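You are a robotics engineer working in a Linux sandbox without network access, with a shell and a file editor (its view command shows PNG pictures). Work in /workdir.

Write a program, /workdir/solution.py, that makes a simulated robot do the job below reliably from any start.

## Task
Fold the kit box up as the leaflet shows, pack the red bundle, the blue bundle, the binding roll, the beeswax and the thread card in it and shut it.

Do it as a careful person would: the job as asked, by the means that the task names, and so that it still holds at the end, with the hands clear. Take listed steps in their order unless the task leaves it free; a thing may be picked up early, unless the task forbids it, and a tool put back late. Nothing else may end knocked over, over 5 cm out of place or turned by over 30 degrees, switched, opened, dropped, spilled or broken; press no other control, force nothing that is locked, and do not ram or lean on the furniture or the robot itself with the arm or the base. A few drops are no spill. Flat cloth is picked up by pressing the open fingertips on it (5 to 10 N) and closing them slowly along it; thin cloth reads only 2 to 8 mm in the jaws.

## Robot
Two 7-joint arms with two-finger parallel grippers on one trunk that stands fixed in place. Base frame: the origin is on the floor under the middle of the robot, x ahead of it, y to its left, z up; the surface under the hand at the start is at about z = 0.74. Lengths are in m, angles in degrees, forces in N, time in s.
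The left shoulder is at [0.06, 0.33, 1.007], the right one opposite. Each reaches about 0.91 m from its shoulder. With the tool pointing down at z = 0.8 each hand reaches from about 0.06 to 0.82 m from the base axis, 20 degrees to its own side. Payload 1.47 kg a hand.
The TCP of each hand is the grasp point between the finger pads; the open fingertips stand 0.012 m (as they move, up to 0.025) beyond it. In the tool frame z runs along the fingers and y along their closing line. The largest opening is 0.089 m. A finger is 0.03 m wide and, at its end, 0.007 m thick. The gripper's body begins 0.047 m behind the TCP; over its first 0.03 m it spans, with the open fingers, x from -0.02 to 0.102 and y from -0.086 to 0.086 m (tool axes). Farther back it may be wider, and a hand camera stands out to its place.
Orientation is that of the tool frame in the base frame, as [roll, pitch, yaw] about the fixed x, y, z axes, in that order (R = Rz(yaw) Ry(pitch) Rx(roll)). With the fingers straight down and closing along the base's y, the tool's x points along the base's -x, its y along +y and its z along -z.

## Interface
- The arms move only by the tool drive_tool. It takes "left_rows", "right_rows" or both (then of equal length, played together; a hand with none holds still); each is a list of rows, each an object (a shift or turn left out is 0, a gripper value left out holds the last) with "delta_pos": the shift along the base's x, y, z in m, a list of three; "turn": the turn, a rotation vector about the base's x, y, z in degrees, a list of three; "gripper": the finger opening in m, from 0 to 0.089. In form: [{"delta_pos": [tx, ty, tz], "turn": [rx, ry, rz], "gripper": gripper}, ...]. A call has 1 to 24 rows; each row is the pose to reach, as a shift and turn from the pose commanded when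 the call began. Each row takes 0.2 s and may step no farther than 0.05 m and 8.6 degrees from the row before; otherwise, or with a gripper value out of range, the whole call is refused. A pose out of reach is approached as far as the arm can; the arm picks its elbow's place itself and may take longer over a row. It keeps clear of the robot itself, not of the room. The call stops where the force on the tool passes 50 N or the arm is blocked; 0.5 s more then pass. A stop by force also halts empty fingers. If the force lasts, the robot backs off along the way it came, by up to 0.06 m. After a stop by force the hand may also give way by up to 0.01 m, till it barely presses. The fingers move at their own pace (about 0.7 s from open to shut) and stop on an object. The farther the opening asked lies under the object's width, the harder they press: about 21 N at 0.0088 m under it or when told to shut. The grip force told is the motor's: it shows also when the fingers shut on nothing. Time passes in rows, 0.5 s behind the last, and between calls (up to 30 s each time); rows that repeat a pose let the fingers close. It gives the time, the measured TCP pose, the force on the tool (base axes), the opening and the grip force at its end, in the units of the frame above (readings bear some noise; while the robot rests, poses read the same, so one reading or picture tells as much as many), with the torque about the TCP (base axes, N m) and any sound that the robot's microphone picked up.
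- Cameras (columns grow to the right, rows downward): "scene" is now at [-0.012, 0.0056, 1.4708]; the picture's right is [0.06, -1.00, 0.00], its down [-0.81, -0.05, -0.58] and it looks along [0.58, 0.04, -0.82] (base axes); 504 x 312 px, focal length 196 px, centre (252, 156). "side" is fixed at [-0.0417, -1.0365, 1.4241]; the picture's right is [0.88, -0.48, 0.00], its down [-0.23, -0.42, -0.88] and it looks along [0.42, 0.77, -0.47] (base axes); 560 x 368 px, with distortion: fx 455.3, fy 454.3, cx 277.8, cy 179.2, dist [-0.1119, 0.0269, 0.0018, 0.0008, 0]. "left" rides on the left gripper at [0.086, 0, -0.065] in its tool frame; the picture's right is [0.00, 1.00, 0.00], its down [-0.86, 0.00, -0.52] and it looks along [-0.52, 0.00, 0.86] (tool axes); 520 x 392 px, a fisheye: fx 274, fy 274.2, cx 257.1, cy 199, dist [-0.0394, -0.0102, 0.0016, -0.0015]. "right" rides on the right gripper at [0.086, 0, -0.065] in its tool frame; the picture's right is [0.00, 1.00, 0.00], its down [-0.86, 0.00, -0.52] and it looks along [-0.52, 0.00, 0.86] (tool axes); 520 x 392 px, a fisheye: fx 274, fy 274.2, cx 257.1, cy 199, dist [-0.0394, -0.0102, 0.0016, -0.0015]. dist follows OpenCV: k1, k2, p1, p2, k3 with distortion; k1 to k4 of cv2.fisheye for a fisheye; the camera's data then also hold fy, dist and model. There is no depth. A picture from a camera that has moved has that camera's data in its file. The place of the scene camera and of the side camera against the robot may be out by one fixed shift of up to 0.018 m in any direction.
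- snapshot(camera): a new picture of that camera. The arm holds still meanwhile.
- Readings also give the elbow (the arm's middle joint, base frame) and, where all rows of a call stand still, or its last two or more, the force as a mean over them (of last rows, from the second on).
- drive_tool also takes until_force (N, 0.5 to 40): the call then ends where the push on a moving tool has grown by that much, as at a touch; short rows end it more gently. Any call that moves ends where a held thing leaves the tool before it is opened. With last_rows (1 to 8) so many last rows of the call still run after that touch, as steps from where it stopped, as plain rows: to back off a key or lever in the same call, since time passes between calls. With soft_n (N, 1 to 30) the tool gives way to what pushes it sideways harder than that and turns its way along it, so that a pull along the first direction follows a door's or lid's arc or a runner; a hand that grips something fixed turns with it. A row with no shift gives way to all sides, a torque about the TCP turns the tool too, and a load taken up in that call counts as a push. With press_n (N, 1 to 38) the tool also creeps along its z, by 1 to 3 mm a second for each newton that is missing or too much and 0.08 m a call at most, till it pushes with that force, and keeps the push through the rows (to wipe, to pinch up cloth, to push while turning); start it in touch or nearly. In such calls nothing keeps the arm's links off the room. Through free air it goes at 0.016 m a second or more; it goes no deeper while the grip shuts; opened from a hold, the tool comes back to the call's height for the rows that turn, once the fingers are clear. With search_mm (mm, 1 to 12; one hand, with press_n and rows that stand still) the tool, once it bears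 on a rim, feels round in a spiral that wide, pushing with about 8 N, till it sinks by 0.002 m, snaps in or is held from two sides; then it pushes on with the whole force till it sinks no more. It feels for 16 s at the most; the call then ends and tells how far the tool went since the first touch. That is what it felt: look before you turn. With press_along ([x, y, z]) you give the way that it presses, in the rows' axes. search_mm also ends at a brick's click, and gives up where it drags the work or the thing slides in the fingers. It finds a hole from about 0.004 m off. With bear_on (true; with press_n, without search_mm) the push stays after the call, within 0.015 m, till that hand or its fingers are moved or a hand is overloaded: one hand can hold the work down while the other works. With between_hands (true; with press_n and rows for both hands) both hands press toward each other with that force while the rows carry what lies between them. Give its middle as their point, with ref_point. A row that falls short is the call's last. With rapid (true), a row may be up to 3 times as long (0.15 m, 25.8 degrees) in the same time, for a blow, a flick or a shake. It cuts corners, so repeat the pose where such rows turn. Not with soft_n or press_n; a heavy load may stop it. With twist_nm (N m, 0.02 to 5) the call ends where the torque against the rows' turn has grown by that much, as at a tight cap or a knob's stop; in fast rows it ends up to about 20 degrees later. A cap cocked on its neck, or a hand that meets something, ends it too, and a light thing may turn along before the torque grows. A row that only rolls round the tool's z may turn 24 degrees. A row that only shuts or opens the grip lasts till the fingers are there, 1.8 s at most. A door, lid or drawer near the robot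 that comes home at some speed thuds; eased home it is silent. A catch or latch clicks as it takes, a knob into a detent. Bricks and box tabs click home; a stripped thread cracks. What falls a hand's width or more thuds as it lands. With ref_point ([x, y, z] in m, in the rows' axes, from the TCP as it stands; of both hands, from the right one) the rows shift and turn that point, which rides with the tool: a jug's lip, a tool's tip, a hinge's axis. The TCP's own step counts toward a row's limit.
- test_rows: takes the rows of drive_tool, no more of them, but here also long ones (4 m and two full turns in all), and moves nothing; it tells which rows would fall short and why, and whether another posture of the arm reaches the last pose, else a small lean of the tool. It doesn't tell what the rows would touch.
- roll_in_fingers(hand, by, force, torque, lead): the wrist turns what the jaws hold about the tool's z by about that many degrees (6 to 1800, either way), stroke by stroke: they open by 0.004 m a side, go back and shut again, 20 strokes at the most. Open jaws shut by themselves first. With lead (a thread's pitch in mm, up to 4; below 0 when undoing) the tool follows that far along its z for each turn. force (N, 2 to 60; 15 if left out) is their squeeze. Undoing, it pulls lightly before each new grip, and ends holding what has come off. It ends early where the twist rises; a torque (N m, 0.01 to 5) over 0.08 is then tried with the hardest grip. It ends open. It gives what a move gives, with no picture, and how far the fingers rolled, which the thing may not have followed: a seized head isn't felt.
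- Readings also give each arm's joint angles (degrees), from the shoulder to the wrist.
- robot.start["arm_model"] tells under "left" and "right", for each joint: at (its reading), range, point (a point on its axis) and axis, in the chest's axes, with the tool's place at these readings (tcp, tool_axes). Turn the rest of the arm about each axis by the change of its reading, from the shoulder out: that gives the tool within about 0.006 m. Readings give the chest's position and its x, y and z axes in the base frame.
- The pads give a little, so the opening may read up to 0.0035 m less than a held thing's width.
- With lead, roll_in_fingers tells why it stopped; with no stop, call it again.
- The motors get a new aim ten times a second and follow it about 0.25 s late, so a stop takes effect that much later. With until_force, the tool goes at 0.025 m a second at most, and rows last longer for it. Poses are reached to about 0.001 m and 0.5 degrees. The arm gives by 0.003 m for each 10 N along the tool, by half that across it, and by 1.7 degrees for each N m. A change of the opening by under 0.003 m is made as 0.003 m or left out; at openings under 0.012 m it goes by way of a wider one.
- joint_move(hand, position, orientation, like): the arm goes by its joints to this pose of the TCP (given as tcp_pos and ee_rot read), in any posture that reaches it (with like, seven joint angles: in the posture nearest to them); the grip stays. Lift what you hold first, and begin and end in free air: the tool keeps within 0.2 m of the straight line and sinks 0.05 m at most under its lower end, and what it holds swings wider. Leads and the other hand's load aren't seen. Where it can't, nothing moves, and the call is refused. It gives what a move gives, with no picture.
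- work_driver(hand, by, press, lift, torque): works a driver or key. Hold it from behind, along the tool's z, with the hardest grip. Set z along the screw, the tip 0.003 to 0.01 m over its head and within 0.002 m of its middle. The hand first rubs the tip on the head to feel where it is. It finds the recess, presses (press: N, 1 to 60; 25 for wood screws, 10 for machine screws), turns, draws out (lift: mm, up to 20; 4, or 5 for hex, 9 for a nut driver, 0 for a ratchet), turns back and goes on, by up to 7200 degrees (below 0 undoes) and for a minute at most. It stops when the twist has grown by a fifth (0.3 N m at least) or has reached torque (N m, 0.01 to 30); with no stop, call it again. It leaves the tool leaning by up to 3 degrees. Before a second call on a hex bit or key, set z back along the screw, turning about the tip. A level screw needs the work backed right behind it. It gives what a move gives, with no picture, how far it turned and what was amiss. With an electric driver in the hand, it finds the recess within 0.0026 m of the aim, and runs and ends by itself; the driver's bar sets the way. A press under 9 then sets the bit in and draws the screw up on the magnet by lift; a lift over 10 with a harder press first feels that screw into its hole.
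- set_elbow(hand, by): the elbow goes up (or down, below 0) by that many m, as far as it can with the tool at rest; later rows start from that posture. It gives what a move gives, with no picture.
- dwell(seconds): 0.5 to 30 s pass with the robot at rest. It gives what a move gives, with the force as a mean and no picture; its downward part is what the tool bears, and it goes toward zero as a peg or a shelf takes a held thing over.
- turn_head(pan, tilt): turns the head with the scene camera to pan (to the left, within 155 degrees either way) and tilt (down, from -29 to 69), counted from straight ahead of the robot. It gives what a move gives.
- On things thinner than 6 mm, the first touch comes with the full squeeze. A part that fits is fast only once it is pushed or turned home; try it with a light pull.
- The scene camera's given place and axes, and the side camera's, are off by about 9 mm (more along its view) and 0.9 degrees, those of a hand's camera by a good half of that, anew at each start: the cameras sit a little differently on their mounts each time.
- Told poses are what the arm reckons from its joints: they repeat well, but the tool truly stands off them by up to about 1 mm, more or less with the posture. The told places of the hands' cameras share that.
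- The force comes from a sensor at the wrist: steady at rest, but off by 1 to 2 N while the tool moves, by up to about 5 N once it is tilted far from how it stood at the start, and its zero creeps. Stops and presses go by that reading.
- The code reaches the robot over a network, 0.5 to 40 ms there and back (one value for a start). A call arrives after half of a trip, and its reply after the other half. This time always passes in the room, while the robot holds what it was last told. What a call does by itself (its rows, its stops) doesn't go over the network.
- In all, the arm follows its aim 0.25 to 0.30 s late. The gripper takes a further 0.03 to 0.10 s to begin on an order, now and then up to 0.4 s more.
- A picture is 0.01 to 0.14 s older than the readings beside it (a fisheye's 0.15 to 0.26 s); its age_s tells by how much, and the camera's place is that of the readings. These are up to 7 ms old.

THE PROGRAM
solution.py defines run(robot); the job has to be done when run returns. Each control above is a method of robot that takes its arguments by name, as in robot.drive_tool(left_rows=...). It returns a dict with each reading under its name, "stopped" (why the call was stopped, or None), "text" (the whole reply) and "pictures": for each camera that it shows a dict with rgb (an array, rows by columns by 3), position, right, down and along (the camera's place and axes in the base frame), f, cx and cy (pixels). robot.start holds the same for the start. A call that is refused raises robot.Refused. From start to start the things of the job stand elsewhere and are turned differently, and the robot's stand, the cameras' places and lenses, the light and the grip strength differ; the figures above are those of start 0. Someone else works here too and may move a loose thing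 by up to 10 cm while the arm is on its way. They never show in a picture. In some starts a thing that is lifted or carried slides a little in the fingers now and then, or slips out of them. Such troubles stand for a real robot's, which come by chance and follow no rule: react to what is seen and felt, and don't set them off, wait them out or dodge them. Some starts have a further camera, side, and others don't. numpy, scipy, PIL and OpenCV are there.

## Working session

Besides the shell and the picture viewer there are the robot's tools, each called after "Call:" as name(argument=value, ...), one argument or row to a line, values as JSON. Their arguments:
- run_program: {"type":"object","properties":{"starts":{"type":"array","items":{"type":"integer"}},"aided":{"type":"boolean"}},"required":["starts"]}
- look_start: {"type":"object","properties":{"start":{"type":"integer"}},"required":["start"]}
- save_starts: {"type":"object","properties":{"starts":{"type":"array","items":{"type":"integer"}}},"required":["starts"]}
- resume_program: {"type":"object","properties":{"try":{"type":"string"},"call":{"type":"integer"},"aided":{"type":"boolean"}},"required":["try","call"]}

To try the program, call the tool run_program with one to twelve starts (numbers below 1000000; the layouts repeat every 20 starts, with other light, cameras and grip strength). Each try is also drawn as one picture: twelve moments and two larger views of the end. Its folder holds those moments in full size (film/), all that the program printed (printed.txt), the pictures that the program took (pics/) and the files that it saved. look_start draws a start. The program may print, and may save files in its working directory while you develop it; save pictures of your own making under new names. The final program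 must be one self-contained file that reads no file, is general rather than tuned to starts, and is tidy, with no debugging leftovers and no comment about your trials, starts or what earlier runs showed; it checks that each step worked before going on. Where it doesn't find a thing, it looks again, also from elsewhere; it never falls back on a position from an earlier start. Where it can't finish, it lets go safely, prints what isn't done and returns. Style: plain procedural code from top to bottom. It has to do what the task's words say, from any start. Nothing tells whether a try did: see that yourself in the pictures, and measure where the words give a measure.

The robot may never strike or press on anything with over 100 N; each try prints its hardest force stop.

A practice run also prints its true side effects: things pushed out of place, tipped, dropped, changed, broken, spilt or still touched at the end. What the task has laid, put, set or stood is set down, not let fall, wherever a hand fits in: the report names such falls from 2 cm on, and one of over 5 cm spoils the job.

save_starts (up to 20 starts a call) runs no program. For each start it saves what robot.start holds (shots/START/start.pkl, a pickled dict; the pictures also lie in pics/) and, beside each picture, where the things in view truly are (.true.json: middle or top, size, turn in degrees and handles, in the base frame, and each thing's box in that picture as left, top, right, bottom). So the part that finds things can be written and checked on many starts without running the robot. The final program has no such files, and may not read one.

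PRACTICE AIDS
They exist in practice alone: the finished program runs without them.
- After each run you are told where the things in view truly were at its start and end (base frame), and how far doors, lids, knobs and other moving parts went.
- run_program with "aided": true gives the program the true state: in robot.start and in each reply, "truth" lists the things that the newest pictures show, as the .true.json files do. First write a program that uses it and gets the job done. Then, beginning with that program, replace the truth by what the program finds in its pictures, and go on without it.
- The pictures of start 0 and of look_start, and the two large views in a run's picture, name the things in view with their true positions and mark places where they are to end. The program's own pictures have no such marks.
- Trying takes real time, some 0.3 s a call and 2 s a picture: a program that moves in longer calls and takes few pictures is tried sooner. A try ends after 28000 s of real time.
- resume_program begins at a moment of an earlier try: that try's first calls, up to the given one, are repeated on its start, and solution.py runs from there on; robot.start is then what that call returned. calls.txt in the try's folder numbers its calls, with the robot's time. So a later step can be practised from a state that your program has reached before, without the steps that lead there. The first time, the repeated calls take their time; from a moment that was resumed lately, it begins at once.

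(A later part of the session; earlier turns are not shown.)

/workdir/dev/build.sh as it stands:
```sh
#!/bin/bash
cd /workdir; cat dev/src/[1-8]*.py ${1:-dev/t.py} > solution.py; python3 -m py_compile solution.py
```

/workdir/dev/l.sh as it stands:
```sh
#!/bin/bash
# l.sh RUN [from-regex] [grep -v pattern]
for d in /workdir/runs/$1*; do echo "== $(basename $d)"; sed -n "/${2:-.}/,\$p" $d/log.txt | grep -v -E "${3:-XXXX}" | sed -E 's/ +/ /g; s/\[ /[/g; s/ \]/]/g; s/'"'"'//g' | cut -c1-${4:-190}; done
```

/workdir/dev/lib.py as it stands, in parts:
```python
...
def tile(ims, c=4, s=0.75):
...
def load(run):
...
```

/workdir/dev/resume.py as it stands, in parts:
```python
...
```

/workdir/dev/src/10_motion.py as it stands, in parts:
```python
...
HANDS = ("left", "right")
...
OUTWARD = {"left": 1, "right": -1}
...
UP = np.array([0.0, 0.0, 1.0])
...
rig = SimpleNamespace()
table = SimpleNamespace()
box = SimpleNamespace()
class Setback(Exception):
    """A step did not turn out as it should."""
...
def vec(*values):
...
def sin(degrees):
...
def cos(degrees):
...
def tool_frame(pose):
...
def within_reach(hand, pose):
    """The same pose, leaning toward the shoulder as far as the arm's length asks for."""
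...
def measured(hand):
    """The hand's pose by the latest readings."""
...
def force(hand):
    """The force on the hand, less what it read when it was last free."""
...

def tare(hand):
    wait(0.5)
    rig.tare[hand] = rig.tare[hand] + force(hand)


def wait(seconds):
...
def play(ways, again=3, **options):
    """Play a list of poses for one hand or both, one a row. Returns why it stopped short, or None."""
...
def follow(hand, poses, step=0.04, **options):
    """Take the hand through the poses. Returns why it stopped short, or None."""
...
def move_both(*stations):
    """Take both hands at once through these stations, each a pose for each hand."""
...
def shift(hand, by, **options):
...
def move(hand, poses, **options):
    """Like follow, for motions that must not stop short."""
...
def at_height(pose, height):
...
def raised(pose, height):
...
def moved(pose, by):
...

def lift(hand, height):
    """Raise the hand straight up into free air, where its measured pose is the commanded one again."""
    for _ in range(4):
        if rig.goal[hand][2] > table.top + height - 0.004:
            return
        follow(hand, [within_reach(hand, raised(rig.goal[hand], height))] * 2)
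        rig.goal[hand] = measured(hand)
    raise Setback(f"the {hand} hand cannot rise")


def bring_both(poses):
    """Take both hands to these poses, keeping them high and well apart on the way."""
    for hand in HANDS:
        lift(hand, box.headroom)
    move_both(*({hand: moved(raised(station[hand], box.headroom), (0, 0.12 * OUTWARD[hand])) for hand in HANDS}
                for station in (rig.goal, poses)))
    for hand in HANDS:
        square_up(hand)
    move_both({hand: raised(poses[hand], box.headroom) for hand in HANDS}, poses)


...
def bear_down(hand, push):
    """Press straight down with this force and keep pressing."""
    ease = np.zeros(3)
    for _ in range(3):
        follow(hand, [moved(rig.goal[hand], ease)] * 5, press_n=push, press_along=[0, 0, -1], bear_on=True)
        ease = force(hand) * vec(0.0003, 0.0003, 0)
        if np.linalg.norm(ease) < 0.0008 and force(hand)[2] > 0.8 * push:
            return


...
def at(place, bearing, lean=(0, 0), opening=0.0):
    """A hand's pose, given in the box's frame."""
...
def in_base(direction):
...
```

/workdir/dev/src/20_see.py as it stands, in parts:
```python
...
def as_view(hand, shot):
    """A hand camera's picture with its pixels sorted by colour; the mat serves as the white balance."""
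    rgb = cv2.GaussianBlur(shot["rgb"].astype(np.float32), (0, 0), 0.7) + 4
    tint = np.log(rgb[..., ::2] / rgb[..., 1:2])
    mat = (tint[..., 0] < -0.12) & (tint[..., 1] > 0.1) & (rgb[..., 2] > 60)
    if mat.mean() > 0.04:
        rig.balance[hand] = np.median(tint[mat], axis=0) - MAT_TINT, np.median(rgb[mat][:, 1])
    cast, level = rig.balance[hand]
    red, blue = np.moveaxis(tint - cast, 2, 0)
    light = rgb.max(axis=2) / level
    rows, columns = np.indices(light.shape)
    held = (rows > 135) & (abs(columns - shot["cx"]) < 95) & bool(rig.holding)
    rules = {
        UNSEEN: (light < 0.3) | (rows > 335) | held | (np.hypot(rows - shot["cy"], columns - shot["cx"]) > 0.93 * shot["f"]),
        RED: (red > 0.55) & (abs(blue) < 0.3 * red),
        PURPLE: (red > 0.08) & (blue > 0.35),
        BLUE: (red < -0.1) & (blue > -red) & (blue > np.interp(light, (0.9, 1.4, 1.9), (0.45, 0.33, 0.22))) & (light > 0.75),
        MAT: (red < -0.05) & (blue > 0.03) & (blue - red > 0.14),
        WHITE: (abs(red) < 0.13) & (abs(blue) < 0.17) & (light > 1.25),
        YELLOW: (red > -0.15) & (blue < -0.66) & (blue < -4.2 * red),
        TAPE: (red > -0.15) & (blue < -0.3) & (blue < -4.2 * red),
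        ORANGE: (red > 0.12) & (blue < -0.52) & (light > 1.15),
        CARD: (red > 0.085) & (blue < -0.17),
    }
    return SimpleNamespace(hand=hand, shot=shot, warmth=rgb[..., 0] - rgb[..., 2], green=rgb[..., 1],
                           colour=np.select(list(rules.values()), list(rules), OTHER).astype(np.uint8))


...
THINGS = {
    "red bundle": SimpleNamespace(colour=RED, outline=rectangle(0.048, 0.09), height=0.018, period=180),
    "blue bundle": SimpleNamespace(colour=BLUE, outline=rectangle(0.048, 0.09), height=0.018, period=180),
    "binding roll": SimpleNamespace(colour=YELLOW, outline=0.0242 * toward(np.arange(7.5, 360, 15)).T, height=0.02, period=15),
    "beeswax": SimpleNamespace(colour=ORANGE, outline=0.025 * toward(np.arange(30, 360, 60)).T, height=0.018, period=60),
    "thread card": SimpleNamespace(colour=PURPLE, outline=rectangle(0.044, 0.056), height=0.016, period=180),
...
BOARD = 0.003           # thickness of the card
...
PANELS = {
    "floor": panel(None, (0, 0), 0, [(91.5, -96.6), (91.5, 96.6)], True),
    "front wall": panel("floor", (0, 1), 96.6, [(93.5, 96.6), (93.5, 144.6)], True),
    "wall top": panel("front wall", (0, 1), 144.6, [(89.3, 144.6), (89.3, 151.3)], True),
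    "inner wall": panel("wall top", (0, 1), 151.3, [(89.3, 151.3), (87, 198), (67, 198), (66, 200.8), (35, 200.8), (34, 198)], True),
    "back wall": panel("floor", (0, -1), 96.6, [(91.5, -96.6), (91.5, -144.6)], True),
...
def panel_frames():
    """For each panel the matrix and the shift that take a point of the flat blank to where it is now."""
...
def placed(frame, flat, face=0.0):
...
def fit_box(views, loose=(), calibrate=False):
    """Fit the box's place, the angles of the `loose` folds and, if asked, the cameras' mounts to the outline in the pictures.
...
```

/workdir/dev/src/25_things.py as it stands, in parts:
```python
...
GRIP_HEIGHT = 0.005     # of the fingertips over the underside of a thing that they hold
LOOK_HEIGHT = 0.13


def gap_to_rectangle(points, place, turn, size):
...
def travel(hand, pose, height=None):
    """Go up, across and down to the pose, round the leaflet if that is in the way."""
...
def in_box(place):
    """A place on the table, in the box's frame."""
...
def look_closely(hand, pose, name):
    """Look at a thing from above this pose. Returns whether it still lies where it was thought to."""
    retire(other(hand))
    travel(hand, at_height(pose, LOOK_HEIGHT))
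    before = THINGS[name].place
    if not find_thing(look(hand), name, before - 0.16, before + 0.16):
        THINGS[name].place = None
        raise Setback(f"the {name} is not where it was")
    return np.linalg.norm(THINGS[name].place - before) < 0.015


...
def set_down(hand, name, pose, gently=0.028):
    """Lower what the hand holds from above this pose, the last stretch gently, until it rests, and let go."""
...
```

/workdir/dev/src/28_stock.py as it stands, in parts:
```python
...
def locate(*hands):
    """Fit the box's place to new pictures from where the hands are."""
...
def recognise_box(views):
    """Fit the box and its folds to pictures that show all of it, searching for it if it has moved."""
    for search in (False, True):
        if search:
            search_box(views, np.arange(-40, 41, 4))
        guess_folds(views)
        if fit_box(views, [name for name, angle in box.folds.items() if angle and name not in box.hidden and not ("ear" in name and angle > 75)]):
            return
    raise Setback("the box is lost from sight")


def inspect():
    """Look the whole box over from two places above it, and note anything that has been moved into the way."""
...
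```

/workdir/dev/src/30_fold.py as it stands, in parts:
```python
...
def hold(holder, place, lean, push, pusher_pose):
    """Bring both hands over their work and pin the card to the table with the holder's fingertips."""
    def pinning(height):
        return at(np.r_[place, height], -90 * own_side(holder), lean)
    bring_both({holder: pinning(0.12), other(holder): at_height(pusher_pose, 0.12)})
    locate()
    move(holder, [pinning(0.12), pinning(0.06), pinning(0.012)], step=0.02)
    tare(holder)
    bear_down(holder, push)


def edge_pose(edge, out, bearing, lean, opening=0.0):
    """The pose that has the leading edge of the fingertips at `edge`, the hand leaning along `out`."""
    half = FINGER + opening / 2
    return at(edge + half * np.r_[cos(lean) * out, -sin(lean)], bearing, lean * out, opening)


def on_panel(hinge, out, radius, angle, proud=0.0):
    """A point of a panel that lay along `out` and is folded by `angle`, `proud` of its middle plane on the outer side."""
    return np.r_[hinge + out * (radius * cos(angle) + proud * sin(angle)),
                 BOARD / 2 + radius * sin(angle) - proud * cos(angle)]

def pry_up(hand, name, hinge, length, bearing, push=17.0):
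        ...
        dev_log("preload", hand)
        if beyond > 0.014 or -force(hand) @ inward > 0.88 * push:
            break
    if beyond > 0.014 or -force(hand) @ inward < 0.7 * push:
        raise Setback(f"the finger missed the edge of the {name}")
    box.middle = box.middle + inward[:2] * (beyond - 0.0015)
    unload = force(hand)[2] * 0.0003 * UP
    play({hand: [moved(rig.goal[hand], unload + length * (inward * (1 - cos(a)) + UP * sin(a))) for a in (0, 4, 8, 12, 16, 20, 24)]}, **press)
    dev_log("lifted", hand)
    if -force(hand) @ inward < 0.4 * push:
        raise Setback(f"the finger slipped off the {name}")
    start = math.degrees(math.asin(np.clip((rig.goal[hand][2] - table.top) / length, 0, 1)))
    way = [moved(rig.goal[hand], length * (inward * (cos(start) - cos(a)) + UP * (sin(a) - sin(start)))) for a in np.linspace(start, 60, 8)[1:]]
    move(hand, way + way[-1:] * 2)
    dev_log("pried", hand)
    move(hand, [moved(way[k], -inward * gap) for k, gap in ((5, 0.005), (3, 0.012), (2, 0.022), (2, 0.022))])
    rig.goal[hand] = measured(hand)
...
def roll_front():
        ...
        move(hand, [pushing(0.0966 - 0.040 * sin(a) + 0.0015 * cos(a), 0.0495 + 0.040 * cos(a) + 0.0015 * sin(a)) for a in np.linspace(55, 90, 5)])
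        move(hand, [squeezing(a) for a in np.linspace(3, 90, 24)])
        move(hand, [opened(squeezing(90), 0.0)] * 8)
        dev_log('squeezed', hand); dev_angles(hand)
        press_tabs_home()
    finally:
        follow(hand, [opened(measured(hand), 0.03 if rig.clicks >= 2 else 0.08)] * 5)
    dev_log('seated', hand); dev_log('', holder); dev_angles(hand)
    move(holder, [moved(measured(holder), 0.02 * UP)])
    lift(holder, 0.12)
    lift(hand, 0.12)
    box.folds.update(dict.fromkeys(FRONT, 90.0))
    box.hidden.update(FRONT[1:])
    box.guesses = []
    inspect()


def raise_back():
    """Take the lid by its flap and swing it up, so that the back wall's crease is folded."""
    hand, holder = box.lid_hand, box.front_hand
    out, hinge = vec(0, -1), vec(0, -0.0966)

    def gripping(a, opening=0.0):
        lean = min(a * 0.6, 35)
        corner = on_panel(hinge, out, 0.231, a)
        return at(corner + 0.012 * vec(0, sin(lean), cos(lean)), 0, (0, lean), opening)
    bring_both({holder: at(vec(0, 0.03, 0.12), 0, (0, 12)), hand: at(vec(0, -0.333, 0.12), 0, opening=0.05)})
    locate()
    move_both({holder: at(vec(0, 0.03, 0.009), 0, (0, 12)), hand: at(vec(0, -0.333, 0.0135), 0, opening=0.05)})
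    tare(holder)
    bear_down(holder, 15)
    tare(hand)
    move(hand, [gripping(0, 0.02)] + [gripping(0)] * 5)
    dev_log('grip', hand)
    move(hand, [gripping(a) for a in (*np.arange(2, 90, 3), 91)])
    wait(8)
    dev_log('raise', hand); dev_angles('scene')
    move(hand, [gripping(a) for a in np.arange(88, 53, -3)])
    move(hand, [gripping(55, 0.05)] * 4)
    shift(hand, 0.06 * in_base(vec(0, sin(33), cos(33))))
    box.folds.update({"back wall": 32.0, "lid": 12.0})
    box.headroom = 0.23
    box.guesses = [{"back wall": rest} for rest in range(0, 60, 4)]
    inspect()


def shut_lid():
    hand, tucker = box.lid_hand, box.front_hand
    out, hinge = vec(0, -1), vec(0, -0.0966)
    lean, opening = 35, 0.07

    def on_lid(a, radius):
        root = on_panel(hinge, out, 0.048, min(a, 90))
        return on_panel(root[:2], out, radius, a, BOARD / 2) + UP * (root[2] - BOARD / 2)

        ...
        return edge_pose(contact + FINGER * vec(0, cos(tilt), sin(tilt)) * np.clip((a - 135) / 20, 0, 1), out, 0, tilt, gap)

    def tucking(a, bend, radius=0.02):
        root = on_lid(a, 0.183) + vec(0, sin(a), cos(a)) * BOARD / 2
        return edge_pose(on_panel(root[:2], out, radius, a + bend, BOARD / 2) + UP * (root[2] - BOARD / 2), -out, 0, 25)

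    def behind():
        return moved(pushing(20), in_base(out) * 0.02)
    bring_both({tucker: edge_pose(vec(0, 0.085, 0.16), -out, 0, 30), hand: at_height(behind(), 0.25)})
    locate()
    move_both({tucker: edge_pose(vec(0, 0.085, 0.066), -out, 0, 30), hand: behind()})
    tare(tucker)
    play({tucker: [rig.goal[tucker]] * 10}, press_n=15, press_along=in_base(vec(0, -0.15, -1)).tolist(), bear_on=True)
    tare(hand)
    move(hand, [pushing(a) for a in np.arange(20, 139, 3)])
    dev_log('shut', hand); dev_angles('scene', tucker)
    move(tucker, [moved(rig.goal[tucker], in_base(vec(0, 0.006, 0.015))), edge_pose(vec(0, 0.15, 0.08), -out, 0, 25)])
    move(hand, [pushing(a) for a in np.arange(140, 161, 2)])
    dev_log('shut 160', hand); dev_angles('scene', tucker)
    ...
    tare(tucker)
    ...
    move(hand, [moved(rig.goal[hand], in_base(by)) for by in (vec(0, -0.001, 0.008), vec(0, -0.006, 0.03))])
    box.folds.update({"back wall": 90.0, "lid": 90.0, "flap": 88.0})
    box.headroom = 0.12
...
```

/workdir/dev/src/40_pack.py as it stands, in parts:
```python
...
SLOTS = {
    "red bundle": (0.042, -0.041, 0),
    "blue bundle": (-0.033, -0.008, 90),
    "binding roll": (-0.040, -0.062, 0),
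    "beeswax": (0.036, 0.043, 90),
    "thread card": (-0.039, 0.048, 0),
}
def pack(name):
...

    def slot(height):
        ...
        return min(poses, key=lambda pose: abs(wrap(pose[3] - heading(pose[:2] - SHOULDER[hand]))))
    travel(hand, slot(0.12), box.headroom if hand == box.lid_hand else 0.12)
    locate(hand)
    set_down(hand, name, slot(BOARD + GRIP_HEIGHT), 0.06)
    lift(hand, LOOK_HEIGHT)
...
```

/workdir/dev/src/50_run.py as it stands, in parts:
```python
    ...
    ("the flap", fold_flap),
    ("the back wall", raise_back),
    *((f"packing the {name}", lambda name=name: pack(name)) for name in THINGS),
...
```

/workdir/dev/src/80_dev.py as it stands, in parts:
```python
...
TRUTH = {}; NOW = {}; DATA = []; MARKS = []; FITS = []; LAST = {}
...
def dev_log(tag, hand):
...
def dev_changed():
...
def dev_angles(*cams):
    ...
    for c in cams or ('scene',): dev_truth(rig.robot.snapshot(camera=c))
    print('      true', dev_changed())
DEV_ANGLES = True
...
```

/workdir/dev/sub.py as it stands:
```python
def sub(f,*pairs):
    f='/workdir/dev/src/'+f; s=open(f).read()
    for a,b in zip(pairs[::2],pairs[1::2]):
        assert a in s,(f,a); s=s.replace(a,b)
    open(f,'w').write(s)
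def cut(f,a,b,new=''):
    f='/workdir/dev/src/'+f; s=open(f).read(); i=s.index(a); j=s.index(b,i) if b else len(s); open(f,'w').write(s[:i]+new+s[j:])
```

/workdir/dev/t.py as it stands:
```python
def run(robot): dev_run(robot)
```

View /workdir/pics/v.png

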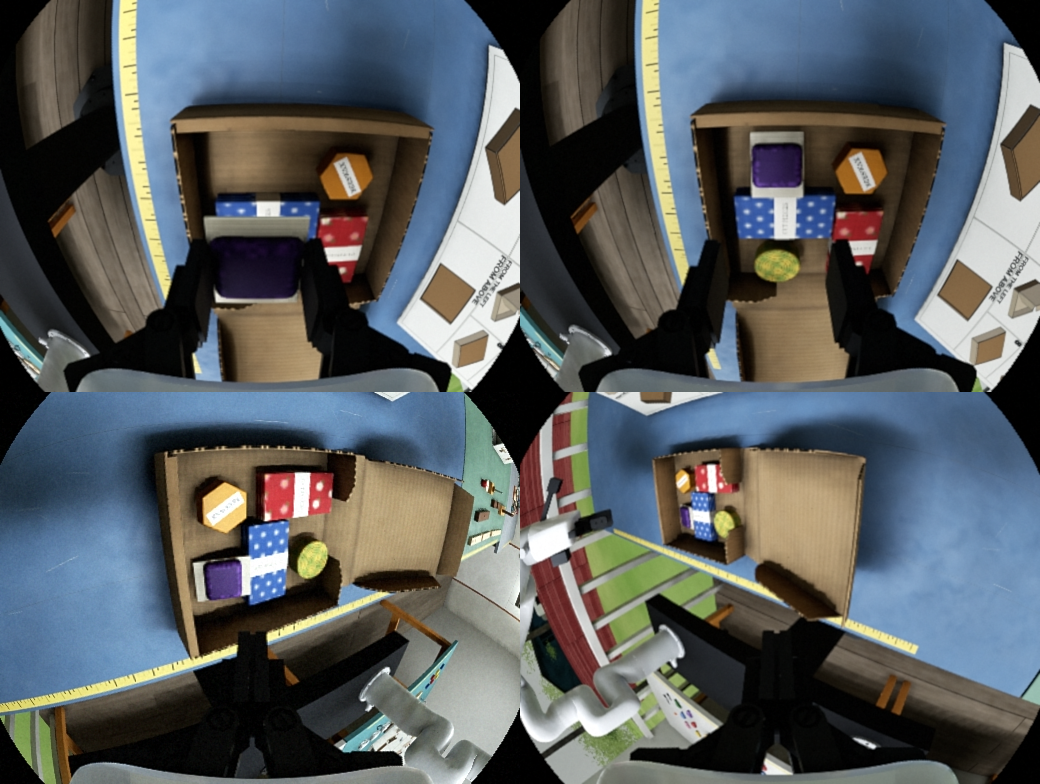

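```bash
cd /workdir && python3 - <<'E'
exec(open('dev/sub.py').read())
sub('30_fold.py','''    tare(tucker)
    play({tucker: [rig.goal[tucker]] * 10}, press_n=15, press_along=in_base(vec(0, -0.15, -1)).tolist(), bear_on=True)
''','''    dev_angles(tucker)
    tare(tucker)
    play({tucker: [rig.goal[tucker]] * 10}, press_n=15, press_along=in_base(vec(0, -0.15, -1)).tolist(), bear_on=True)
    dev_log('pinned', tucker); dev_angles(tucker)
''')
sub('80_dev.py',"    print('      true', dev_changed())","""    e = in_box(vec(*TRUTH['kit box']['centre'][:2])) * 1000
    print('      true', dev_changed(), f'BOX {np.round(e)}' if abs(e).max() > 5 else '')""")
E
python3 dev/resume.py 046_start68 15
```

```text
time 1043.8 ['692 1043.8 s dwell']
```

Call:
resume_program(
  try="046_start68",
  call=692,
  aided=true,
)

```text
start 68: the program ran to its end; ended at 1110 s after 46 calls; force stops 0; side effects: none; picture: runs/050_start68/film.png
truly, at the start (base frame, m): kit box middle [0.589, 0.131, 0.741], turned -180.0 degrees; red bundle middle [0.573, 0.458, 0.749], turned -143.0 degrees; kit box inside top [0.589, 0.129, 0.743], turned -180.0 degrees; blue bundle middle [0.826, 0.417, 0.749], turned 6.0 degrees; binding roll middle [0.455, -0.244, 0.75], turned -176.0 degrees; beeswax middle [0.623, -0.311, 0.749], turned 102.0 degrees; thread card middle [0.447, -0.364, 0.748], turned -27.0 degrees; kit box right front ear middle [0.472, 0.252, 0.741], turned to -0.0 degrees (shut 90.0, open 0.0); kit box right lid wing middle [0.485, -0.109, 0.741], turned to 0.0 degrees (shut 90.0, open 0.0); kit box front wall middle [0.588, 0.252, 0.741], turned to -0.0 degrees (shut 90.0, open 0.0); kit box wall top middle [0.588, 0.279, 0.741], turned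 to -0.0 degrees (shut 90.0, open 0.0); kit box right side middle [0.473, 0.13, 0.741], turned to 0.0 degrees (shut 90.0, open 0.0); kit box inner wall middle [0.587, 0.306, 0.741], turned to 0.0 degrees (shut 90.0, open 0.0); kit box right back ear middle [0.474, 0.01, 0.741], turned to 0.0 degrees (shut 90.0, open 0.0); kit box lid middle [0.591, -0.105, 0.741], turned to 0.0 degrees (shut 90.0, open 0.0); kit box lid flap middle [0.591, -0.216, 0.741], turned to 0.0 degrees (shut 90.0, open 0.0)
truly, at the end (base frame, m): kit box middle [0.545, 0.083, 0.741], turned -178.0 degrees; red bundle middle [0.589, 0.042, 0.752], turned 92.0 degrees; kit box inside top [0.545, 0.082, 0.743], turned -178.0 degrees; blue bundle middle [0.517, 0.077, 0.752], turned 2.0 degrees; binding roll middle [0.511, 0.016, 0.753], turned -121.0 degrees; beeswax middle [0.581, 0.126, 0.752], turned 122.0 degrees; thread card middle [0.508, 0.127, 0.756], turned 2.0 degrees; kit box lid middle [0.545, 0.076, 0.79], turned to 92.1 degrees (shut 90.0, open 0.0); kit box left lid wing middle [0.633, 0.083, 0.772], turned to 87.6 degrees (shut 90.0, open 0.0); kit box left side middle [0.637, 0.086, 0.766], turned to 89.1 degrees (shut 90.0, open 0.0); kit box wall top middle [0.542, 0.177, 0.79], turned to 86.6 degrees (shut 90.0, open 0.0); kit box lid flap middle [0.542, 0.169, 0.772], turned to 87.4 degrees (shut 90.0, open 0.0); kit box left front ear middle [0.604, 0.179, 0.766], turned to 89.6 degrees (shut 90.0, open 0.0); kit box left back ear middle [0.613, -0.008, 0.766], turned to 89.4 degrees (shut 90.0, open 0.0); kit box inner wall middle [0.542, 0.173, 0.766], turned to 92.5 degrees (shut 90.0, open 0.0); kit box front wall middle [0.542, 0.18, 0.766], turned to 89.4 degrees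 (shut 90.0, open 0.0)
truly, parts that move: kit box right front ear turns from 90 (shut) to 0 (open) degrees: -0 at the start, -11.2 to 154.7 on the way, 89.6 at the end; kit box right lid wing turns from 90 (shut) to 0 (open) degrees: 0 at the start, 0 to 158.5 on the way, 93.9 at the end; kit box front wall turns from 90 (shut) to 0 (open) degrees: -0 at the start, -0 to 90.6 on the way, 89.4 at the end; kit box wall top turns from 90 (shut) to 0 (open) degrees: -0 at the start, -0.1 to 88 on the way, 86.6 at the end; kit box right side turns from 90 (shut) to 0 (open) degrees: 0 at the start, 0 to 139.9 on the way, 89.1 at the end; kit box inner wall turns from 90 (shut) to 0 (open) degrees: 0 at the start, 0 to 124.8 on the way, 92.5 at the end; kit box right back ear turns from 90 (shut) to 0 (open) degrees: 0 at the start, -11.2 to 153.1 on the way, 89.4 at the end; kit box lid turns from 90 (shut) to 0 (open) degrees: 0 at the start, -2.8 to 92.1 on the way, 92.1 at the end
```

```bash
cd /workdir && dev/l.sh 050 . XXX 150; sed -n '693,715p' runs/046_start68/calls.txt | tr '\n' ';'; echo; ls runs/046_start68/pics | tail -32 | grep png | tr '\n' ' '
```

```text
== 050_start68
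15 shutting the lid t=1043.8 real=0
 fit#1 500/4 0.74px at [0.545 0.084] 1.7 err [2.4 0.7] -0.3 {wall top: 86.7, inner wall: 92.4, front wall: 89.4, far front ear: 89.6, near front ear: 
 true {far wing: 86.5, near wing: 94.7} 
 pinned t=1057.5 l [1. 88.4 51.7] F [-4.8 1.8 12.1] 0.0 
 true {front wall: 90.5} 
 shut t=1069.1 r [-0.2 -36.5 115.2] F [-0.1 -1.4 0.3] 0.0701 
 true {flap: 58.5, lid: 46.0} 
 shut 160 t=1073.0 r [0.8 -62.9 55.1] F [0.1 0.5 4.2] 0.0719 
 true {front wall: 89.4, lid: 69.0, back wall: 90.0, far back ear: 89.6, near back ear: 89.6} 
 tuck t=1078.9 l [-0.5 83.8 81.4] F [-0.2 5.5 2.] 0.0 
 t=1078.9 r [0.9 -67. 53.3] F [-1.1 -4.5 3.2] 0.0728 
 true {flap: 103.3, lid: 75.4, back wall: 85.3} 
 down t=1081.5 l [-0.6 89.1 52.3] F [-2. 4.2 5.4] 0.0 
 t=1081.5 r [1.5 -66.5 48.8] F [-0.5 -3. 3.8] 0.0719 
 true {flap: 98.1, lid: 83.6, back wall: 86.5} 
 shut t=1096.1 r [1.3 -64.9 43.8] F [0.4 -0.8 4.7] 0.0716 
 true {flap: 87.4, lid: 92.1, far wing: 87.6} 
 fit#5 682/18 0.74px at [0.548 0.084] 2.1 err [3.4 1.4] 0.1 
end 1109.9 real=110
693 1043.8 s snapshot;694 1045.2 s drive_tool;695 1049.5 s drive_tool;696 1051.1 s drive_tool;697 1052.2 s dwell;698 1052.2 s snapshot;699 1052.3 s snapshot;700 1054.2 s drive_tool;701 1055.2 s dwell;702 1057.8 s drive_tool;703 1058.8 s dwell;704 1064.1 s drive_tool;705 1067.8 s drive_tool;706 1067.8 s snapshot;707 1067.9 s snapshot;708 1069.8 s drive_tool;709 1072.5 s drive_tool;710 1072.5 s snapshot;711 1072.5 s snapshot;712 1073.5 s drive_tool;713 1074.5 s dwell;714 1078.4 s drive_tool;715 1078.4 s snapshot;
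822_left.png 823_right.png 831_scene.png 832_left.png 835_scene.png 836_left.png 840_scene.png 841_left.png 844_scene.png 845_left.png 849_scene.png 850_left.png 858_left.png 859_right.png 862_left.png 863_right.png 
```

```bash
cd /workdir && python3 - <<'E'
exec(open('dev/lib.py').read())
D=load('046_start68')
for j in D['joints']:
    if 1050<j[0]<1073: print(j[0], j[2][10:13], j[3][10:13])
D2=load('050_start68')
for j in D2['joints'][:8]: print(j[0], j[2][10:13], j[3][10:13])
f=sorted(glob.glob('runs/050_start68/pics/*.png')); print(f)
ims=[cv2.resize(cv2.imread(p)[...,::-1],(520,392)) for p in ('runs/046_start68/pics/831_scene.png','runs/046_start68/pics/832_left.png',[x for x in f if 'scene' in x][0],[x for x in f if 'left' in x][3])]
tile(ims,2,1.0)
E
```

```text
1051.1 [0.5432 0.1842 0.9185] [ 0.5577 -0.2614  1.0092]
1054.2 [0.5425 0.1866 0.8237] [ 0.5549 -0.258   0.8181]
1057.8 [0.543  0.1803 0.7839] [ 0.5554 -0.2583  0.8189]
1064.1 [0.5435 0.1795 0.784 ] [ 0.5486 -0.0365  0.972 ]
1067.8 [0.5436 0.1795 0.784 ] [0.5465 0.0364 0.8708]
1069.8 [0.5402 0.249  0.8323] [0.547  0.0365 0.8711]
1072.5 [0.5402 0.2488 0.8323] [0.5477 0.0083 0.8086]
1045.1 [0.3991 0.4597 1.0147] [0.5066 0.127  0.9939]
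1049.5 [0.5427 0.3043 0.9913] [ 0.558  -0.3807  1.0095]
1051.0 [0.5434 0.1841 0.9181] [ 0.5576 -0.2608  1.0094]
1053.9 [0.5422 0.187  0.8235] [ 0.5564 -0.259   0.8189]
1057.5 [0.5434 0.1845 0.8129] [ 0.5555 -0.2592  0.8191]
1064.6 [0.5442 0.1849 0.813 ] [ 0.549  -0.038   0.9683]
1069.1 [0.5442 0.1849 0.813 ] [0.5467 0.0364 0.8706]
1070.3 [0.5392 0.2498 0.8311] [0.5469 0.0365 0.8705]
['runs/050_start68/pics/755_left.png', 'runs/050_start68/pics/756_right.png', 'runs/050_start68/pics/758_left.png', 'runs/050_start68/pics/761_left.png', 'runs/050_start68/pics/766_scene.png', 'runs/050_start68/pics/767_left.png', 'runs/050_start68/pics/770_scene.png', 'runs/050_start68/pics/771_left.png', 'runs/050_start68/pics/775_scene.png', 'runs/050_start68/pics/776_left.png', 'runs/050_start68/pics/778_scene.png', 'runs/050_start68/pics/779_left.png', 'runs/050_start68/pics/783_scene.png', 'runs/050_start68/pics/784_left.png', 'runs/050_start68/pics/792_left.png', 'runs/050_start68/pics/793_right.png', 'runs/050_start68/pics/796_left.png', 'runs/050_start68/pics/797_right.png']
```

View /workdir/pics/v.png

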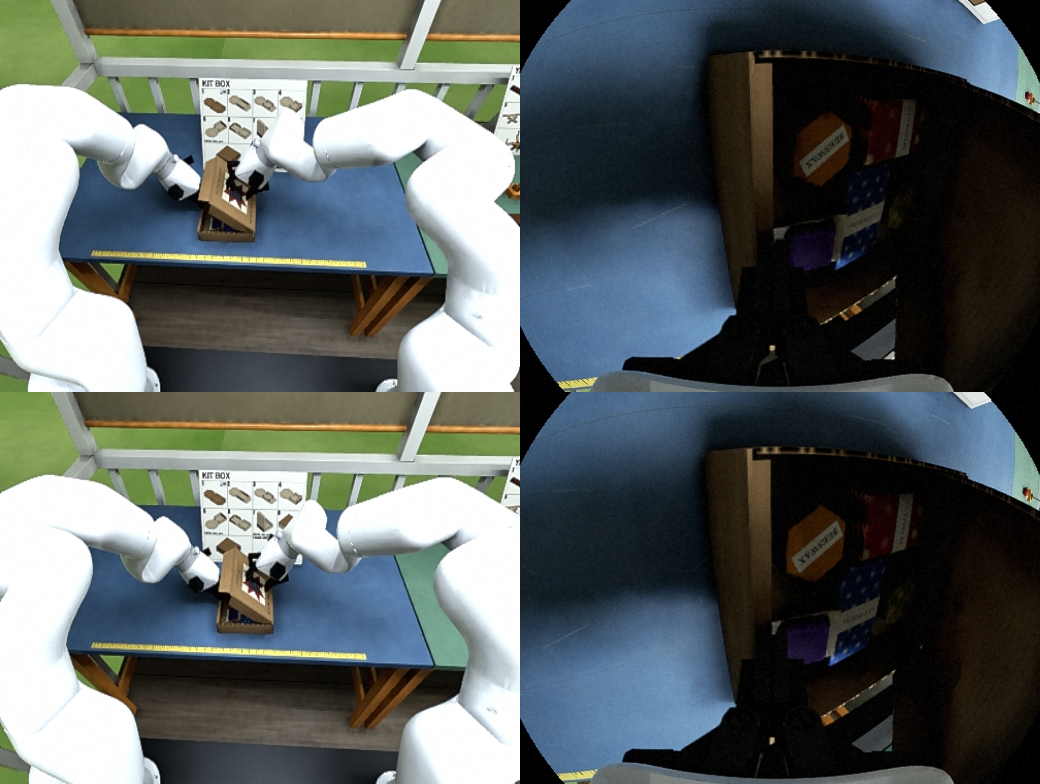

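```bash
cd /workdir
cat > dev/x.py <<'E'
def experiment():
    hand = box.lid_hand; out = vec(-1, 0); inward = -in_base(out); length = 0.0485
    press = dict(press_n=17, press_along=inward.tolist())
    for h in HANDS: rig.goal[h][6] = 0; rig.goal[h] = measured(h)
    rig.tare[hand] = force(hand) - in_base(vec(-15.8, -3.2, 13.8))
    dev_log('start', hand)
    for k in range(12):
        play({hand: [moved(rig.goal[hand], 0.0025 * UP)]}, **press)
        dev_log('row', hand)
        if k in (3, 5, 8): dev_angles(box.front_hand)
    raise RuntimeError('stop')
E
python3 dev/resume.py 046_start74 '#28' 2 dev/x.py; grep -E " 23[0-5]\.[0-9] " runs/046_start74/calls.txt
```

```text
time 217.5 ['157 217.5 s dwell']
169 230.8 s drive_tool
170 232.0 s drive_tool
171 233.1 s drive_tool
172 235.0 s drive_tool
```

Call:
resume_program(
  try="046_start74",
  call=171,
  aided=true,
)

```text
start 74: the program ran to its end; ended at 242 s after 12 calls; force stops 0; side effects: kit box is still touched; kit box right side is still touched; picture: runs/051_start74/film.png
truly, at the start (base frame, m): kit box middle [0.542, -0.059, 0.741], turned 167.0 degrees; red bundle middle [0.523, 0.254, 0.749], turned -155.0 degrees; kit box inside top [0.542, -0.061, 0.743], turned 167.0 degrees; blue bundle middle [0.716, 0.241, 0.749], turned 159.0 degrees; binding roll middle [0.537, -0.489, 0.75], turned 179.0 degrees; beeswax middle [0.689, -0.311, 0.749], turned 17.0 degrees; thread card middle [0.771, -0.338, 0.748], turned -76.0 degrees; kit box lid middle [0.49, -0.289, 0.741], turned to 0.0 degrees (shut 90.0, open 0.0); kit box right lid wing middle [0.386, -0.269, 0.741], turned to 0.0 degrees (shut 90.0, open 0.0); kit box lid flap middle [0.465, -0.398, 0.741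], turned to 0.0 degrees (shut 90.0, open 0.0); kit box right front ear middle [0.456, 0.086, 0.741], turned to -0.0 degrees (shut 90.0, open 0.0); kit box left lid wing middle [0.592, -0.316, 0.741], turned to 0.0 degrees (shut 90.0, open 0.0); kit box back wall middle [0.515, -0.177, 0.741], turned to -0.0 degrees (shut 90.0, open 0.0); kit box right back ear middle [0.403, -0.151, 0.741], turned to 0.0 degrees (shut 90.0, open 0.0); kit box inner wall middle [0.581, 0.112, 0.741], turned to 0.0 degrees (shut 90.0, open 0.0); kit box wall top middle [0.575, 0.086, 0.741], turned to -0.0 degrees (shut 90.0, open 0.0)
truly, at the end (base frame, m): kit box middle [0.492, 0.085, 0.741], turned -178.0 degrees; red bundle middle [0.526, 0.391, 0.749], turned -173.0 degrees; kit box inside top [0.492, 0.084, 0.743], turned -178.0 degrees; blue bundle middle [0.7, 0.382, 0.749], turned -175.0 degrees; binding roll middle [0.537, -0.489, 0.75], turned 179.0 degrees; beeswax middle [0.681, -0.366, 0.749], turned 57.0 degrees; thread card middle [0.771, -0.338, 0.748], turned -76.0 degrees; kit box right side middle [0.379, 0.082, 0.752], turned to 25.9 degrees (shut 90.0, open 0.0); kit box left side middle [0.586, 0.088, 0.765], turned to 82.8 degrees (shut 90.0, open 0.0); kit box front wall middle [0.489, 0.206, 0.742], turned to 0.0 degrees (shut 90.0, open 0.0); kit box left front ear middle [0.583, 0.21, 0.765], turned to -0.7 degrees (shut 90.0, open 0.0); kit box right front ear middle [0.375, 0.205, 0.752], turned to 0.0 degrees (shut 90.0, open 0.0); kit box right back ear middle [0.382, -0.038, 0.752], turned to 0.0 degrees (shut 90.0, open 0.0); kit box wall top middle [0.488, 0.233, 0.742], turned to -0.0 degrees (shut 90.0, open 0.0); kit box back wall middle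 [0.495, -0.036, 0.741], turned to 0.0 degrees (shut 90.0, open 0.0); kit box left back ear middle [0.59, -0.032, 0.765], turned to -0.7 degrees (shut 90.0, open 0.0)
truly, parts that move: kit box lid turns from 90 (shut) to 0 (open) degrees: 0 at the start, 0 to 0 on the way, -0 at the end; kit box right lid wing turns from 90 (shut) to 0 (open) degrees: 0 at the start, 0 to 0 on the way, 0 at the end; kit box lid flap turns from 90 (shut) to 0 (open) degrees: 0 at the start, 0 to 0 on the way, 0 at the end; kit box right front ear turns from 90 (shut) to 0 (open) degrees: -0 at the start, -0 to -0 on the way, 0 at the end; kit box left lid wing turns from 90 (shut) to 0 (open) degrees: 0 at the start, 0 to 0 on the way, 0 at the end; kit box back wall turns from 90 (shut) to 0 (open) degrees: -0 at the start, -0 to -0 on the way, 0 at the end; kit box right back ear turns from 90 (shut) to 0 (open) degrees: 0 at the start, 0 to 0 on the way, 0 at the end; kit box inner wall turns from 90 (shut) to 0 (open) degrees: 0 at the start, 0 to 0.1 on the way, 0 at the end
```

```bash
cd /workdir && dev/l.sh $(ls runs | tail -1) . XXX 150 | head -24
```

```text
== 051_start74
2 x t=233.1 real=0
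 start t=233.1 r [-141.4 7. 0.3] F [-15.8 -3.1 13.2] 0.0 
 row t=233.8 r [-141.3 7. 0.3] F [-15.4 -2.6 9.7] 0.0 
 row t=234.6 r [-141. 7. 0.3] F [-15. -0.7 5.9] 0.0 
 row t=235.3 r [-138.3 6.2 0.3] F [-10.3 0.6 -0.9] 0.0 
 row t=236.0 r [-136.7 5.4 2.5] F [-11.1 0.7 -1.6] 0.0 
 row t=236.8 r [-135.6 4.7 4.3] F [-12.5 -0.2 -1.8] 0.0 
 row t=237.5 r [-135.1 4.3 5.8] F [-13.3 0.4 -2.1] 0.0 
 row t=238.2 r [-134. 4. 7.4] F [-14.4 -1.3 -2.1] 0.0 
 row t=238.9 r [-133.3 4.1 10.] F [-14.7 -0.8 -2.3] 0.0 
 row t=239.7 r [-133. 3.9 12.1] F [-14.3 -0.6 -3.1] 0.0 
 row t=240.4 r [-131.9 4.1 15.1] F [-15.3 -1.3 -2.2] 0.0 
 row t=241.2 r [-130.5 4.1 18.3] F [-14.3 -2. -1.2] 0.0 
 row t=241.9 r [-129.1 3.9 21.1] F [-14.5 -2.2 -0.4] 0.0 
Traceback (most recent call last):
 File "solution.py", line 1494, in dev_run
 if not carry_out(what, step): break
 File "solution.py", line 1401, in carry_out
 step()
 File "solution.py", line 1517, in experiment
 raise RuntimeError(stop)
RuntimeError: stop
```

```bash
cd /workdir && python3 - <<'E'
exec(open('dev/sub.py').read())
cut('30_fold.py','    for _ in range(3):\n        play({hand: [rig.goal[hand]] * 3}, **press)','    dev_log("lifted", hand)','''    ease = 0.0
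    for _ in range(6):
        play({hand: [moved(rig.goal[hand], ease * UP)] * 3}, **press)
        beyond = (rig.goal[hand][:3] - beside[:3]) @ inward - 0.008
        pushing, bearing_down = -force(hand) @ inward, force(hand)[2]
        dev_log("preload", hand)
        if beyond > 0.014 or pushing > 0.85 * push and bearing_down < 6:
            break
        # While the fingertip bears hard on the table, friction there takes the push that is meant for the card.
        ease = np.clip((bearing_down - 3) * 0.0006, 0, 0.005) * (pushing > 0.5 * push)
    if beyond > 0.014 or pushing < 0.7 * push:
        raise Setback(f"the finger missed the edge of the {name}")
    box.middle = box.middle + inward[:2] * (beyond - 0.002)
    unload = bearing_down * 0.0005 * UP
    play({hand: [moved(rig.goal[hand], unload + length * (inward * (1 - cos(a)) + UP * sin(a))) for a in (0, 2, 5, 8, 12, 16, 20, 24)]}, **press)
''')
sub('30_fold.py','''    move(holder, [moved(measured(holder), 0.02 * UP)])
    lift(holder, 0.12)
''','''    move(holder, [moved(measured(holder), in_base(by)) for by in (vec(0, 0, 0.012), vec(0, -0.05, 0.02), vec(0, -0.15, 0.07))])
''')
cut('10_motion.py','def lift(hand, height):','def bring_both','''def lift(hand, height):
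    """Raise the hand into free air, where its measured pose is the commanded one again; aside if it can't go straight up."""
    for aside in (0, 0, 0.03, 0.05, 0.05):
        if rig.goal[hand][2] > table.top + height - 0.004:
            return
        follow(hand, [within_reach(hand, moved(raised(rig.goal[hand], height), (0, aside * OUTWARD[hand])))] * 2)
        rig.goal[hand] = measured(hand)
    raise Setback(f"the {hand} hand cannot rise")


''')
sub('20_see.py','''    held = (rows > 135) & (abs(columns - shot["cx"]) < 95) & bool(rig.holding)
''','',' | held |',' |')
cut('30_fold.py','def raise_back():','def shut_lid():','''def swing_lid(down_to):
    """Take the lid by its flap, swing it up until the back wall stands, and let it go at the angle `down_to`."""
    hand, holder = box.lid_hand, box.front_hand
    out, hinge = vec(0, -1), vec(0, -0.0966)

    def gripping(a, opening=0.0):
        lean = min(a * 0.6, 35)
        corner = on_panel(hinge, out, 0.231, a)
        return at(corner + 0.012 * vec(0, sin(lean), cos(lean)), 0, (0, lean), opening)

    def straddling(above):
        root = placed(panel_frames()["flap"], vec(0, -0.3276))
        return at(vec(0, in_box(root[:2])[1] - 0.005, root[2] - table.top + above), 0, opening=0.05)
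    bring_both({holder: pinning_wall(0.14), hand: straddling(0.12)})
    locate()
    pin_wall()
    start = straddling(0.012)
    first = math.degrees(math.asin(np.clip((start[2] - table.top - 0.0135) / 0.231, 0, 1)))
    move(hand, [start])
    tare(hand)
    move(hand, [gripping(first, 0.02)] + [gripping(first)] * 5)
    dev_log('grip', hand)
    if rig.reading[hand + "_gripper_width"] < 0.0008:
        raise Setback("the fingers missed the flap")
    move(hand, [gripping(a) for a in (*np.arange(first + 2, 90, 3), 91)])
    wait(8)
    dev_log('raise', hand); dev_angles('scene')
    move(hand, [gripping(a) for a in np.linspace(88, down_to, round((88 - down_to) / 3) + 1)])
    if not down_to:
        wait(8)
    dev_log('lowered', hand); dev_angles('scene')
    move(hand, [gripping(down_to, 0.05)] * 4)
    shift(hand, 0.06 * tool_frame(rig.goal[hand])[1][:, 2] * -1)


def crease_back():
    """Fold the back wall up, and lay the lid back out of the way of the packing."""
    swing_lid(0)
    box.guesses = [{"back wall": rest + 0.1, "lid": 0.1} for rest in range(0, 40, 4)]
    inspect()


''')
sub('30_fold.py','def swing_lid(down_to):','''def pinning_wall(height):
    return edge_pose(vec(0, 0.09, height), vec(0, 1), 0, 30)


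def pin_wall():
    """Pin the box by the top of its front wall."""
    hand = box.front_hand
    move(hand, [pinning_wall(0.066)])
    tare(hand)
    play({hand: [rig.goal[hand]] * 10}, press_n=15, press_along=in_base(vec(0, -0.15, -1)).tolist(), bear_on=True)
    dev_log('pinned', hand)
    if rig.goal[hand][2] < table.top + 0.04:
        move(hand, [moved(rig.goal[hand], -0.05 * tool_frame(rig.goal[hand])[1][:, 2])])
        raise Setback("the fingers slid off the front wall")


def swing_lid(down_to):''')
cut('30_fold.py','    bring_both({tucker: edge_pose(vec(0, 0.085, 0.16)','    tare(hand)\n    move(hand, [pushing(a) for a in np.arange(20, 139, 3)])','''    if box.folds["back wall"] < 25:
        swing_lid(55)
        box.folds.update({"back wall": 32.0, "lid": 0.1})
        box.headroom = 0.2
        box.guesses = [{"back wall": rest} for rest in range(4, 60, 4)]
        travel(hand, behind())
    else:
        bring_both({tucker: pinning_wall(0.16), hand: at_height(behind(), 0.25)})
        locate()
        pin_wall()
        move(hand, [behind()])
''')
sub('50_run.py','("the back wall", raise_back)','("the back wall", crease_back)')
sub('40_pack.py','(0.042, -0.041, 0)','(0.044, -0.041, 0)','(0.036, 0.043, 90)','(0.042, 0.046, 90)','(-0.039, 0.048, 0)','(-0.039, 0.051, 0)',
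'''    travel(hand, slot(0.12), box.headroom if hand == box.lid_hand else 0.12)
    locate(hand)
''','''    travel(hand, slot(CARRY_HEIGHT), CARRY_HEIGHT)
''','slot(BOARD + GRIP_HEIGHT), 0.06)','slot(BOARD + GRIP_HEIGHT), 0.055)')
sub('25_things.py','LOOK_HEIGHT = 0.13\n','LOOK_HEIGHT = 0.13\nCARRY_HEIGHT = 0.07\n','    travel(hand, at_height(pose, LOOK_HEIGHT))\n    set_down(hand, name, pose)','    travel(hand, at_height(pose, CARRY_HEIGHT), CARRY_HEIGHT)\n    set_down(hand, name, pose)')
E
grep -h "grip t=" runs/046*/log.txt; python3 dev/resume.py 046_start72 9
```

```text
   grip t=730.1 r [   0.8 -329.2   15.7] F [ 0.5 -2.2  3.3] 0.0033 
   grip t=776.5 r [   0.2 -327.    14.9] F [ 1.  -0.7  2.1] 0.0031 
   grip t=723.6 r [   0.2 -329.3   14.5] F [ 0.  -4.3  1.9] 0.0027 
   grip t=717.0 r [   0.3 -329.4   15.3] F [-1.1 -3.   2.9] 0.0031 
   grip t=764.6 l [   1.  -328.4   15.2] F [-0.  -1.8  2.8] 0.0032 
   grip t=887.1 r [  -0.2 -328.5   14.4] F [-0.6 -2.9  2.3] 0.0027 
time 747.6 ['497 747.6 s dwell']
```

```bash
cd /workdir && python3 - <<'E'
exec(open('dev/sub.py').read())
cut('30_fold.py','def pinning_wall(height):','    def on_lid(a, radius):','''def swing_lid(down_to):
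    """Take the lid by its flap, swing it up until the back wall stands, and let it go at the angle `down_to`."""
    hand, holder = box.lid_hand, box.front_hand
    out, hinge = vec(0, -1), vec(0, -0.0966)
    bundle = THINGS["blue bundle"]

    def pinning(above):
        return at(vec(-0.015, -0.007, BOARD + bundle.height * bundle.packed + above), 0, (0, 20))

    def straddling(above):
        crease = placed(panel_frames()["flap"], vec(0, -PANELS["flap"].crease))
        return at(vec(0, in_box(crease[:2])[1] - 0.005, crease[2] - table.top + above), 0, opening=0.05)

    def gripping(a, opening=0.0):
        lean = min(a * 0.6, 35)
        return at(on_panel(hinge, out, 0.231, a) + 0.012 * vec(0, sin(lean), cos(lean)), 0, (0, lean), opening)
    bring_both({holder: pinning(0.12), hand: straddling(0.12)})
    locate()
    first = math.degrees(math.asin(np.clip((straddling(0)[2] - table.top - BOARD) / 0.231, 0, 1)))
    move_both({holder: pinning(0.05), hand: straddling(0.05)}, {holder: pinning(0.01), hand: straddling(0.012)})
    tare(holder)
    bear_down(holder, 12)
    tare(hand)
    move(hand, [gripping(first, 0.02)] + [gripping(first)] * 5)
    dev_log('grip', hand)
    if rig.reading[hand + "_gripper_width"] < 0.001:
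        raise Setback("the fingers missed the flap")
    box.headroom = 0.26
    box.guesses = [{"back wall": rest, "lid": 0.1} for rest in range(1, 60, 4)]
    move(hand, [gripping(a) for a in (*np.arange(first + 2, 90, 3), 91)])
    wait(8)
    dev_log('raise', hand); dev_angles('scene')
    move(hand, [gripping(a) for a in np.linspace(88, down_to, round((88 - down_to) / 3) + 1)])
    if not down_to:
        wait(8)
    dev_log('lowered', hand); dev_angles('scene')
    move(hand, [gripping(down_to, 0.05)] * 4)
    shift(hand, -0.06 * tool_frame(rig.goal[hand])[1][:, 2])
    inspect()


def shut_lid():
    hand, tucker = box.lid_hand, box.front_hand
    out, hinge = vec(0, -1), vec(0, -0.0966)
    lean, opening = 35, 0.07

''')
cut('30_fold.py','''    if box.folds["back wall"] < 25:''','    tare(hand)\n    move(hand, [pushing(a) for a in np.arange(20, 139, 3)])','''
    def pinning(height):
        return edge_pose(vec(0, 0.09, height), -out, 0, 30)
    if box.folds["back wall"] < 22:
        swing_lid(55)
    bring_both({tucker: pinning(0.16), hand: at_height(behind(), 0.25)})
    locate()
    move_both({tucker: pinning(0.066), hand: behind()})
    tare(tucker)
    play({tucker: [rig.goal[tucker]] * 10}, press_n=15, press_along=in_base(vec(0, -0.15, -1)).tolist(), bear_on=True)
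    dev_log('pinned', tucker)
    if rig.goal[tucker][2] < table.top + 0.04:
        shift(tucker, -0.05 * tool_frame(rig.goal[tucker])[1][:, 2])
        raise Setback("the fingers slid off the front wall")
    box.headroom = 0.28
    box.hidden.update(set(PANELS) - {"back wall", "lid"})
    box.guesses = [{"back wall": wall, "lid": lid, "flap": flap} for wall, lid, flap in
                   ((90, 92, 88), (88, 82, 80), (85, 72, 70), (75, 60, 60), (58, 45, 60), (52, 36, 60), (45, 27, 60), (38, 12, 60), (32, 1, 60))]
''')
cut('30_fold.py','''    box.folds.update({"back wall": 90.0, "lid": 90.0, "flap": 88.0})''',None,'''    inspect()
    if box.folds["back wall"] + box.folds["lid"] < 174:
        raise Setback("the lid does not stay shut")
''')
sub('50_run.py','("the back wall", crease_back)','("the back wall", lambda: swing_lid(0))')
sub('28_stock.py','''        if fit_box(views, [name for name, angle in box.folds.items() if angle and name not in box.hidden and not ("ear" in name and angle > 75)]):
            return
''','''        if fit_box(views, [name for name, angle in box.folds.items() if angle and name not in box.hidden and not ("ear" in name and angle > 75)]):
            top = max(placed(frame, PANELS[name].rim)[:, 2].max() for name, frame in panel_frames().items())
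            box.headroom = max(0.12, top - table.top + 0.04)
            return
''')
E
python3 dev/resume.py 046_start72 9
```

```text
time 747.6 ['497 747.6 s dwell']
```

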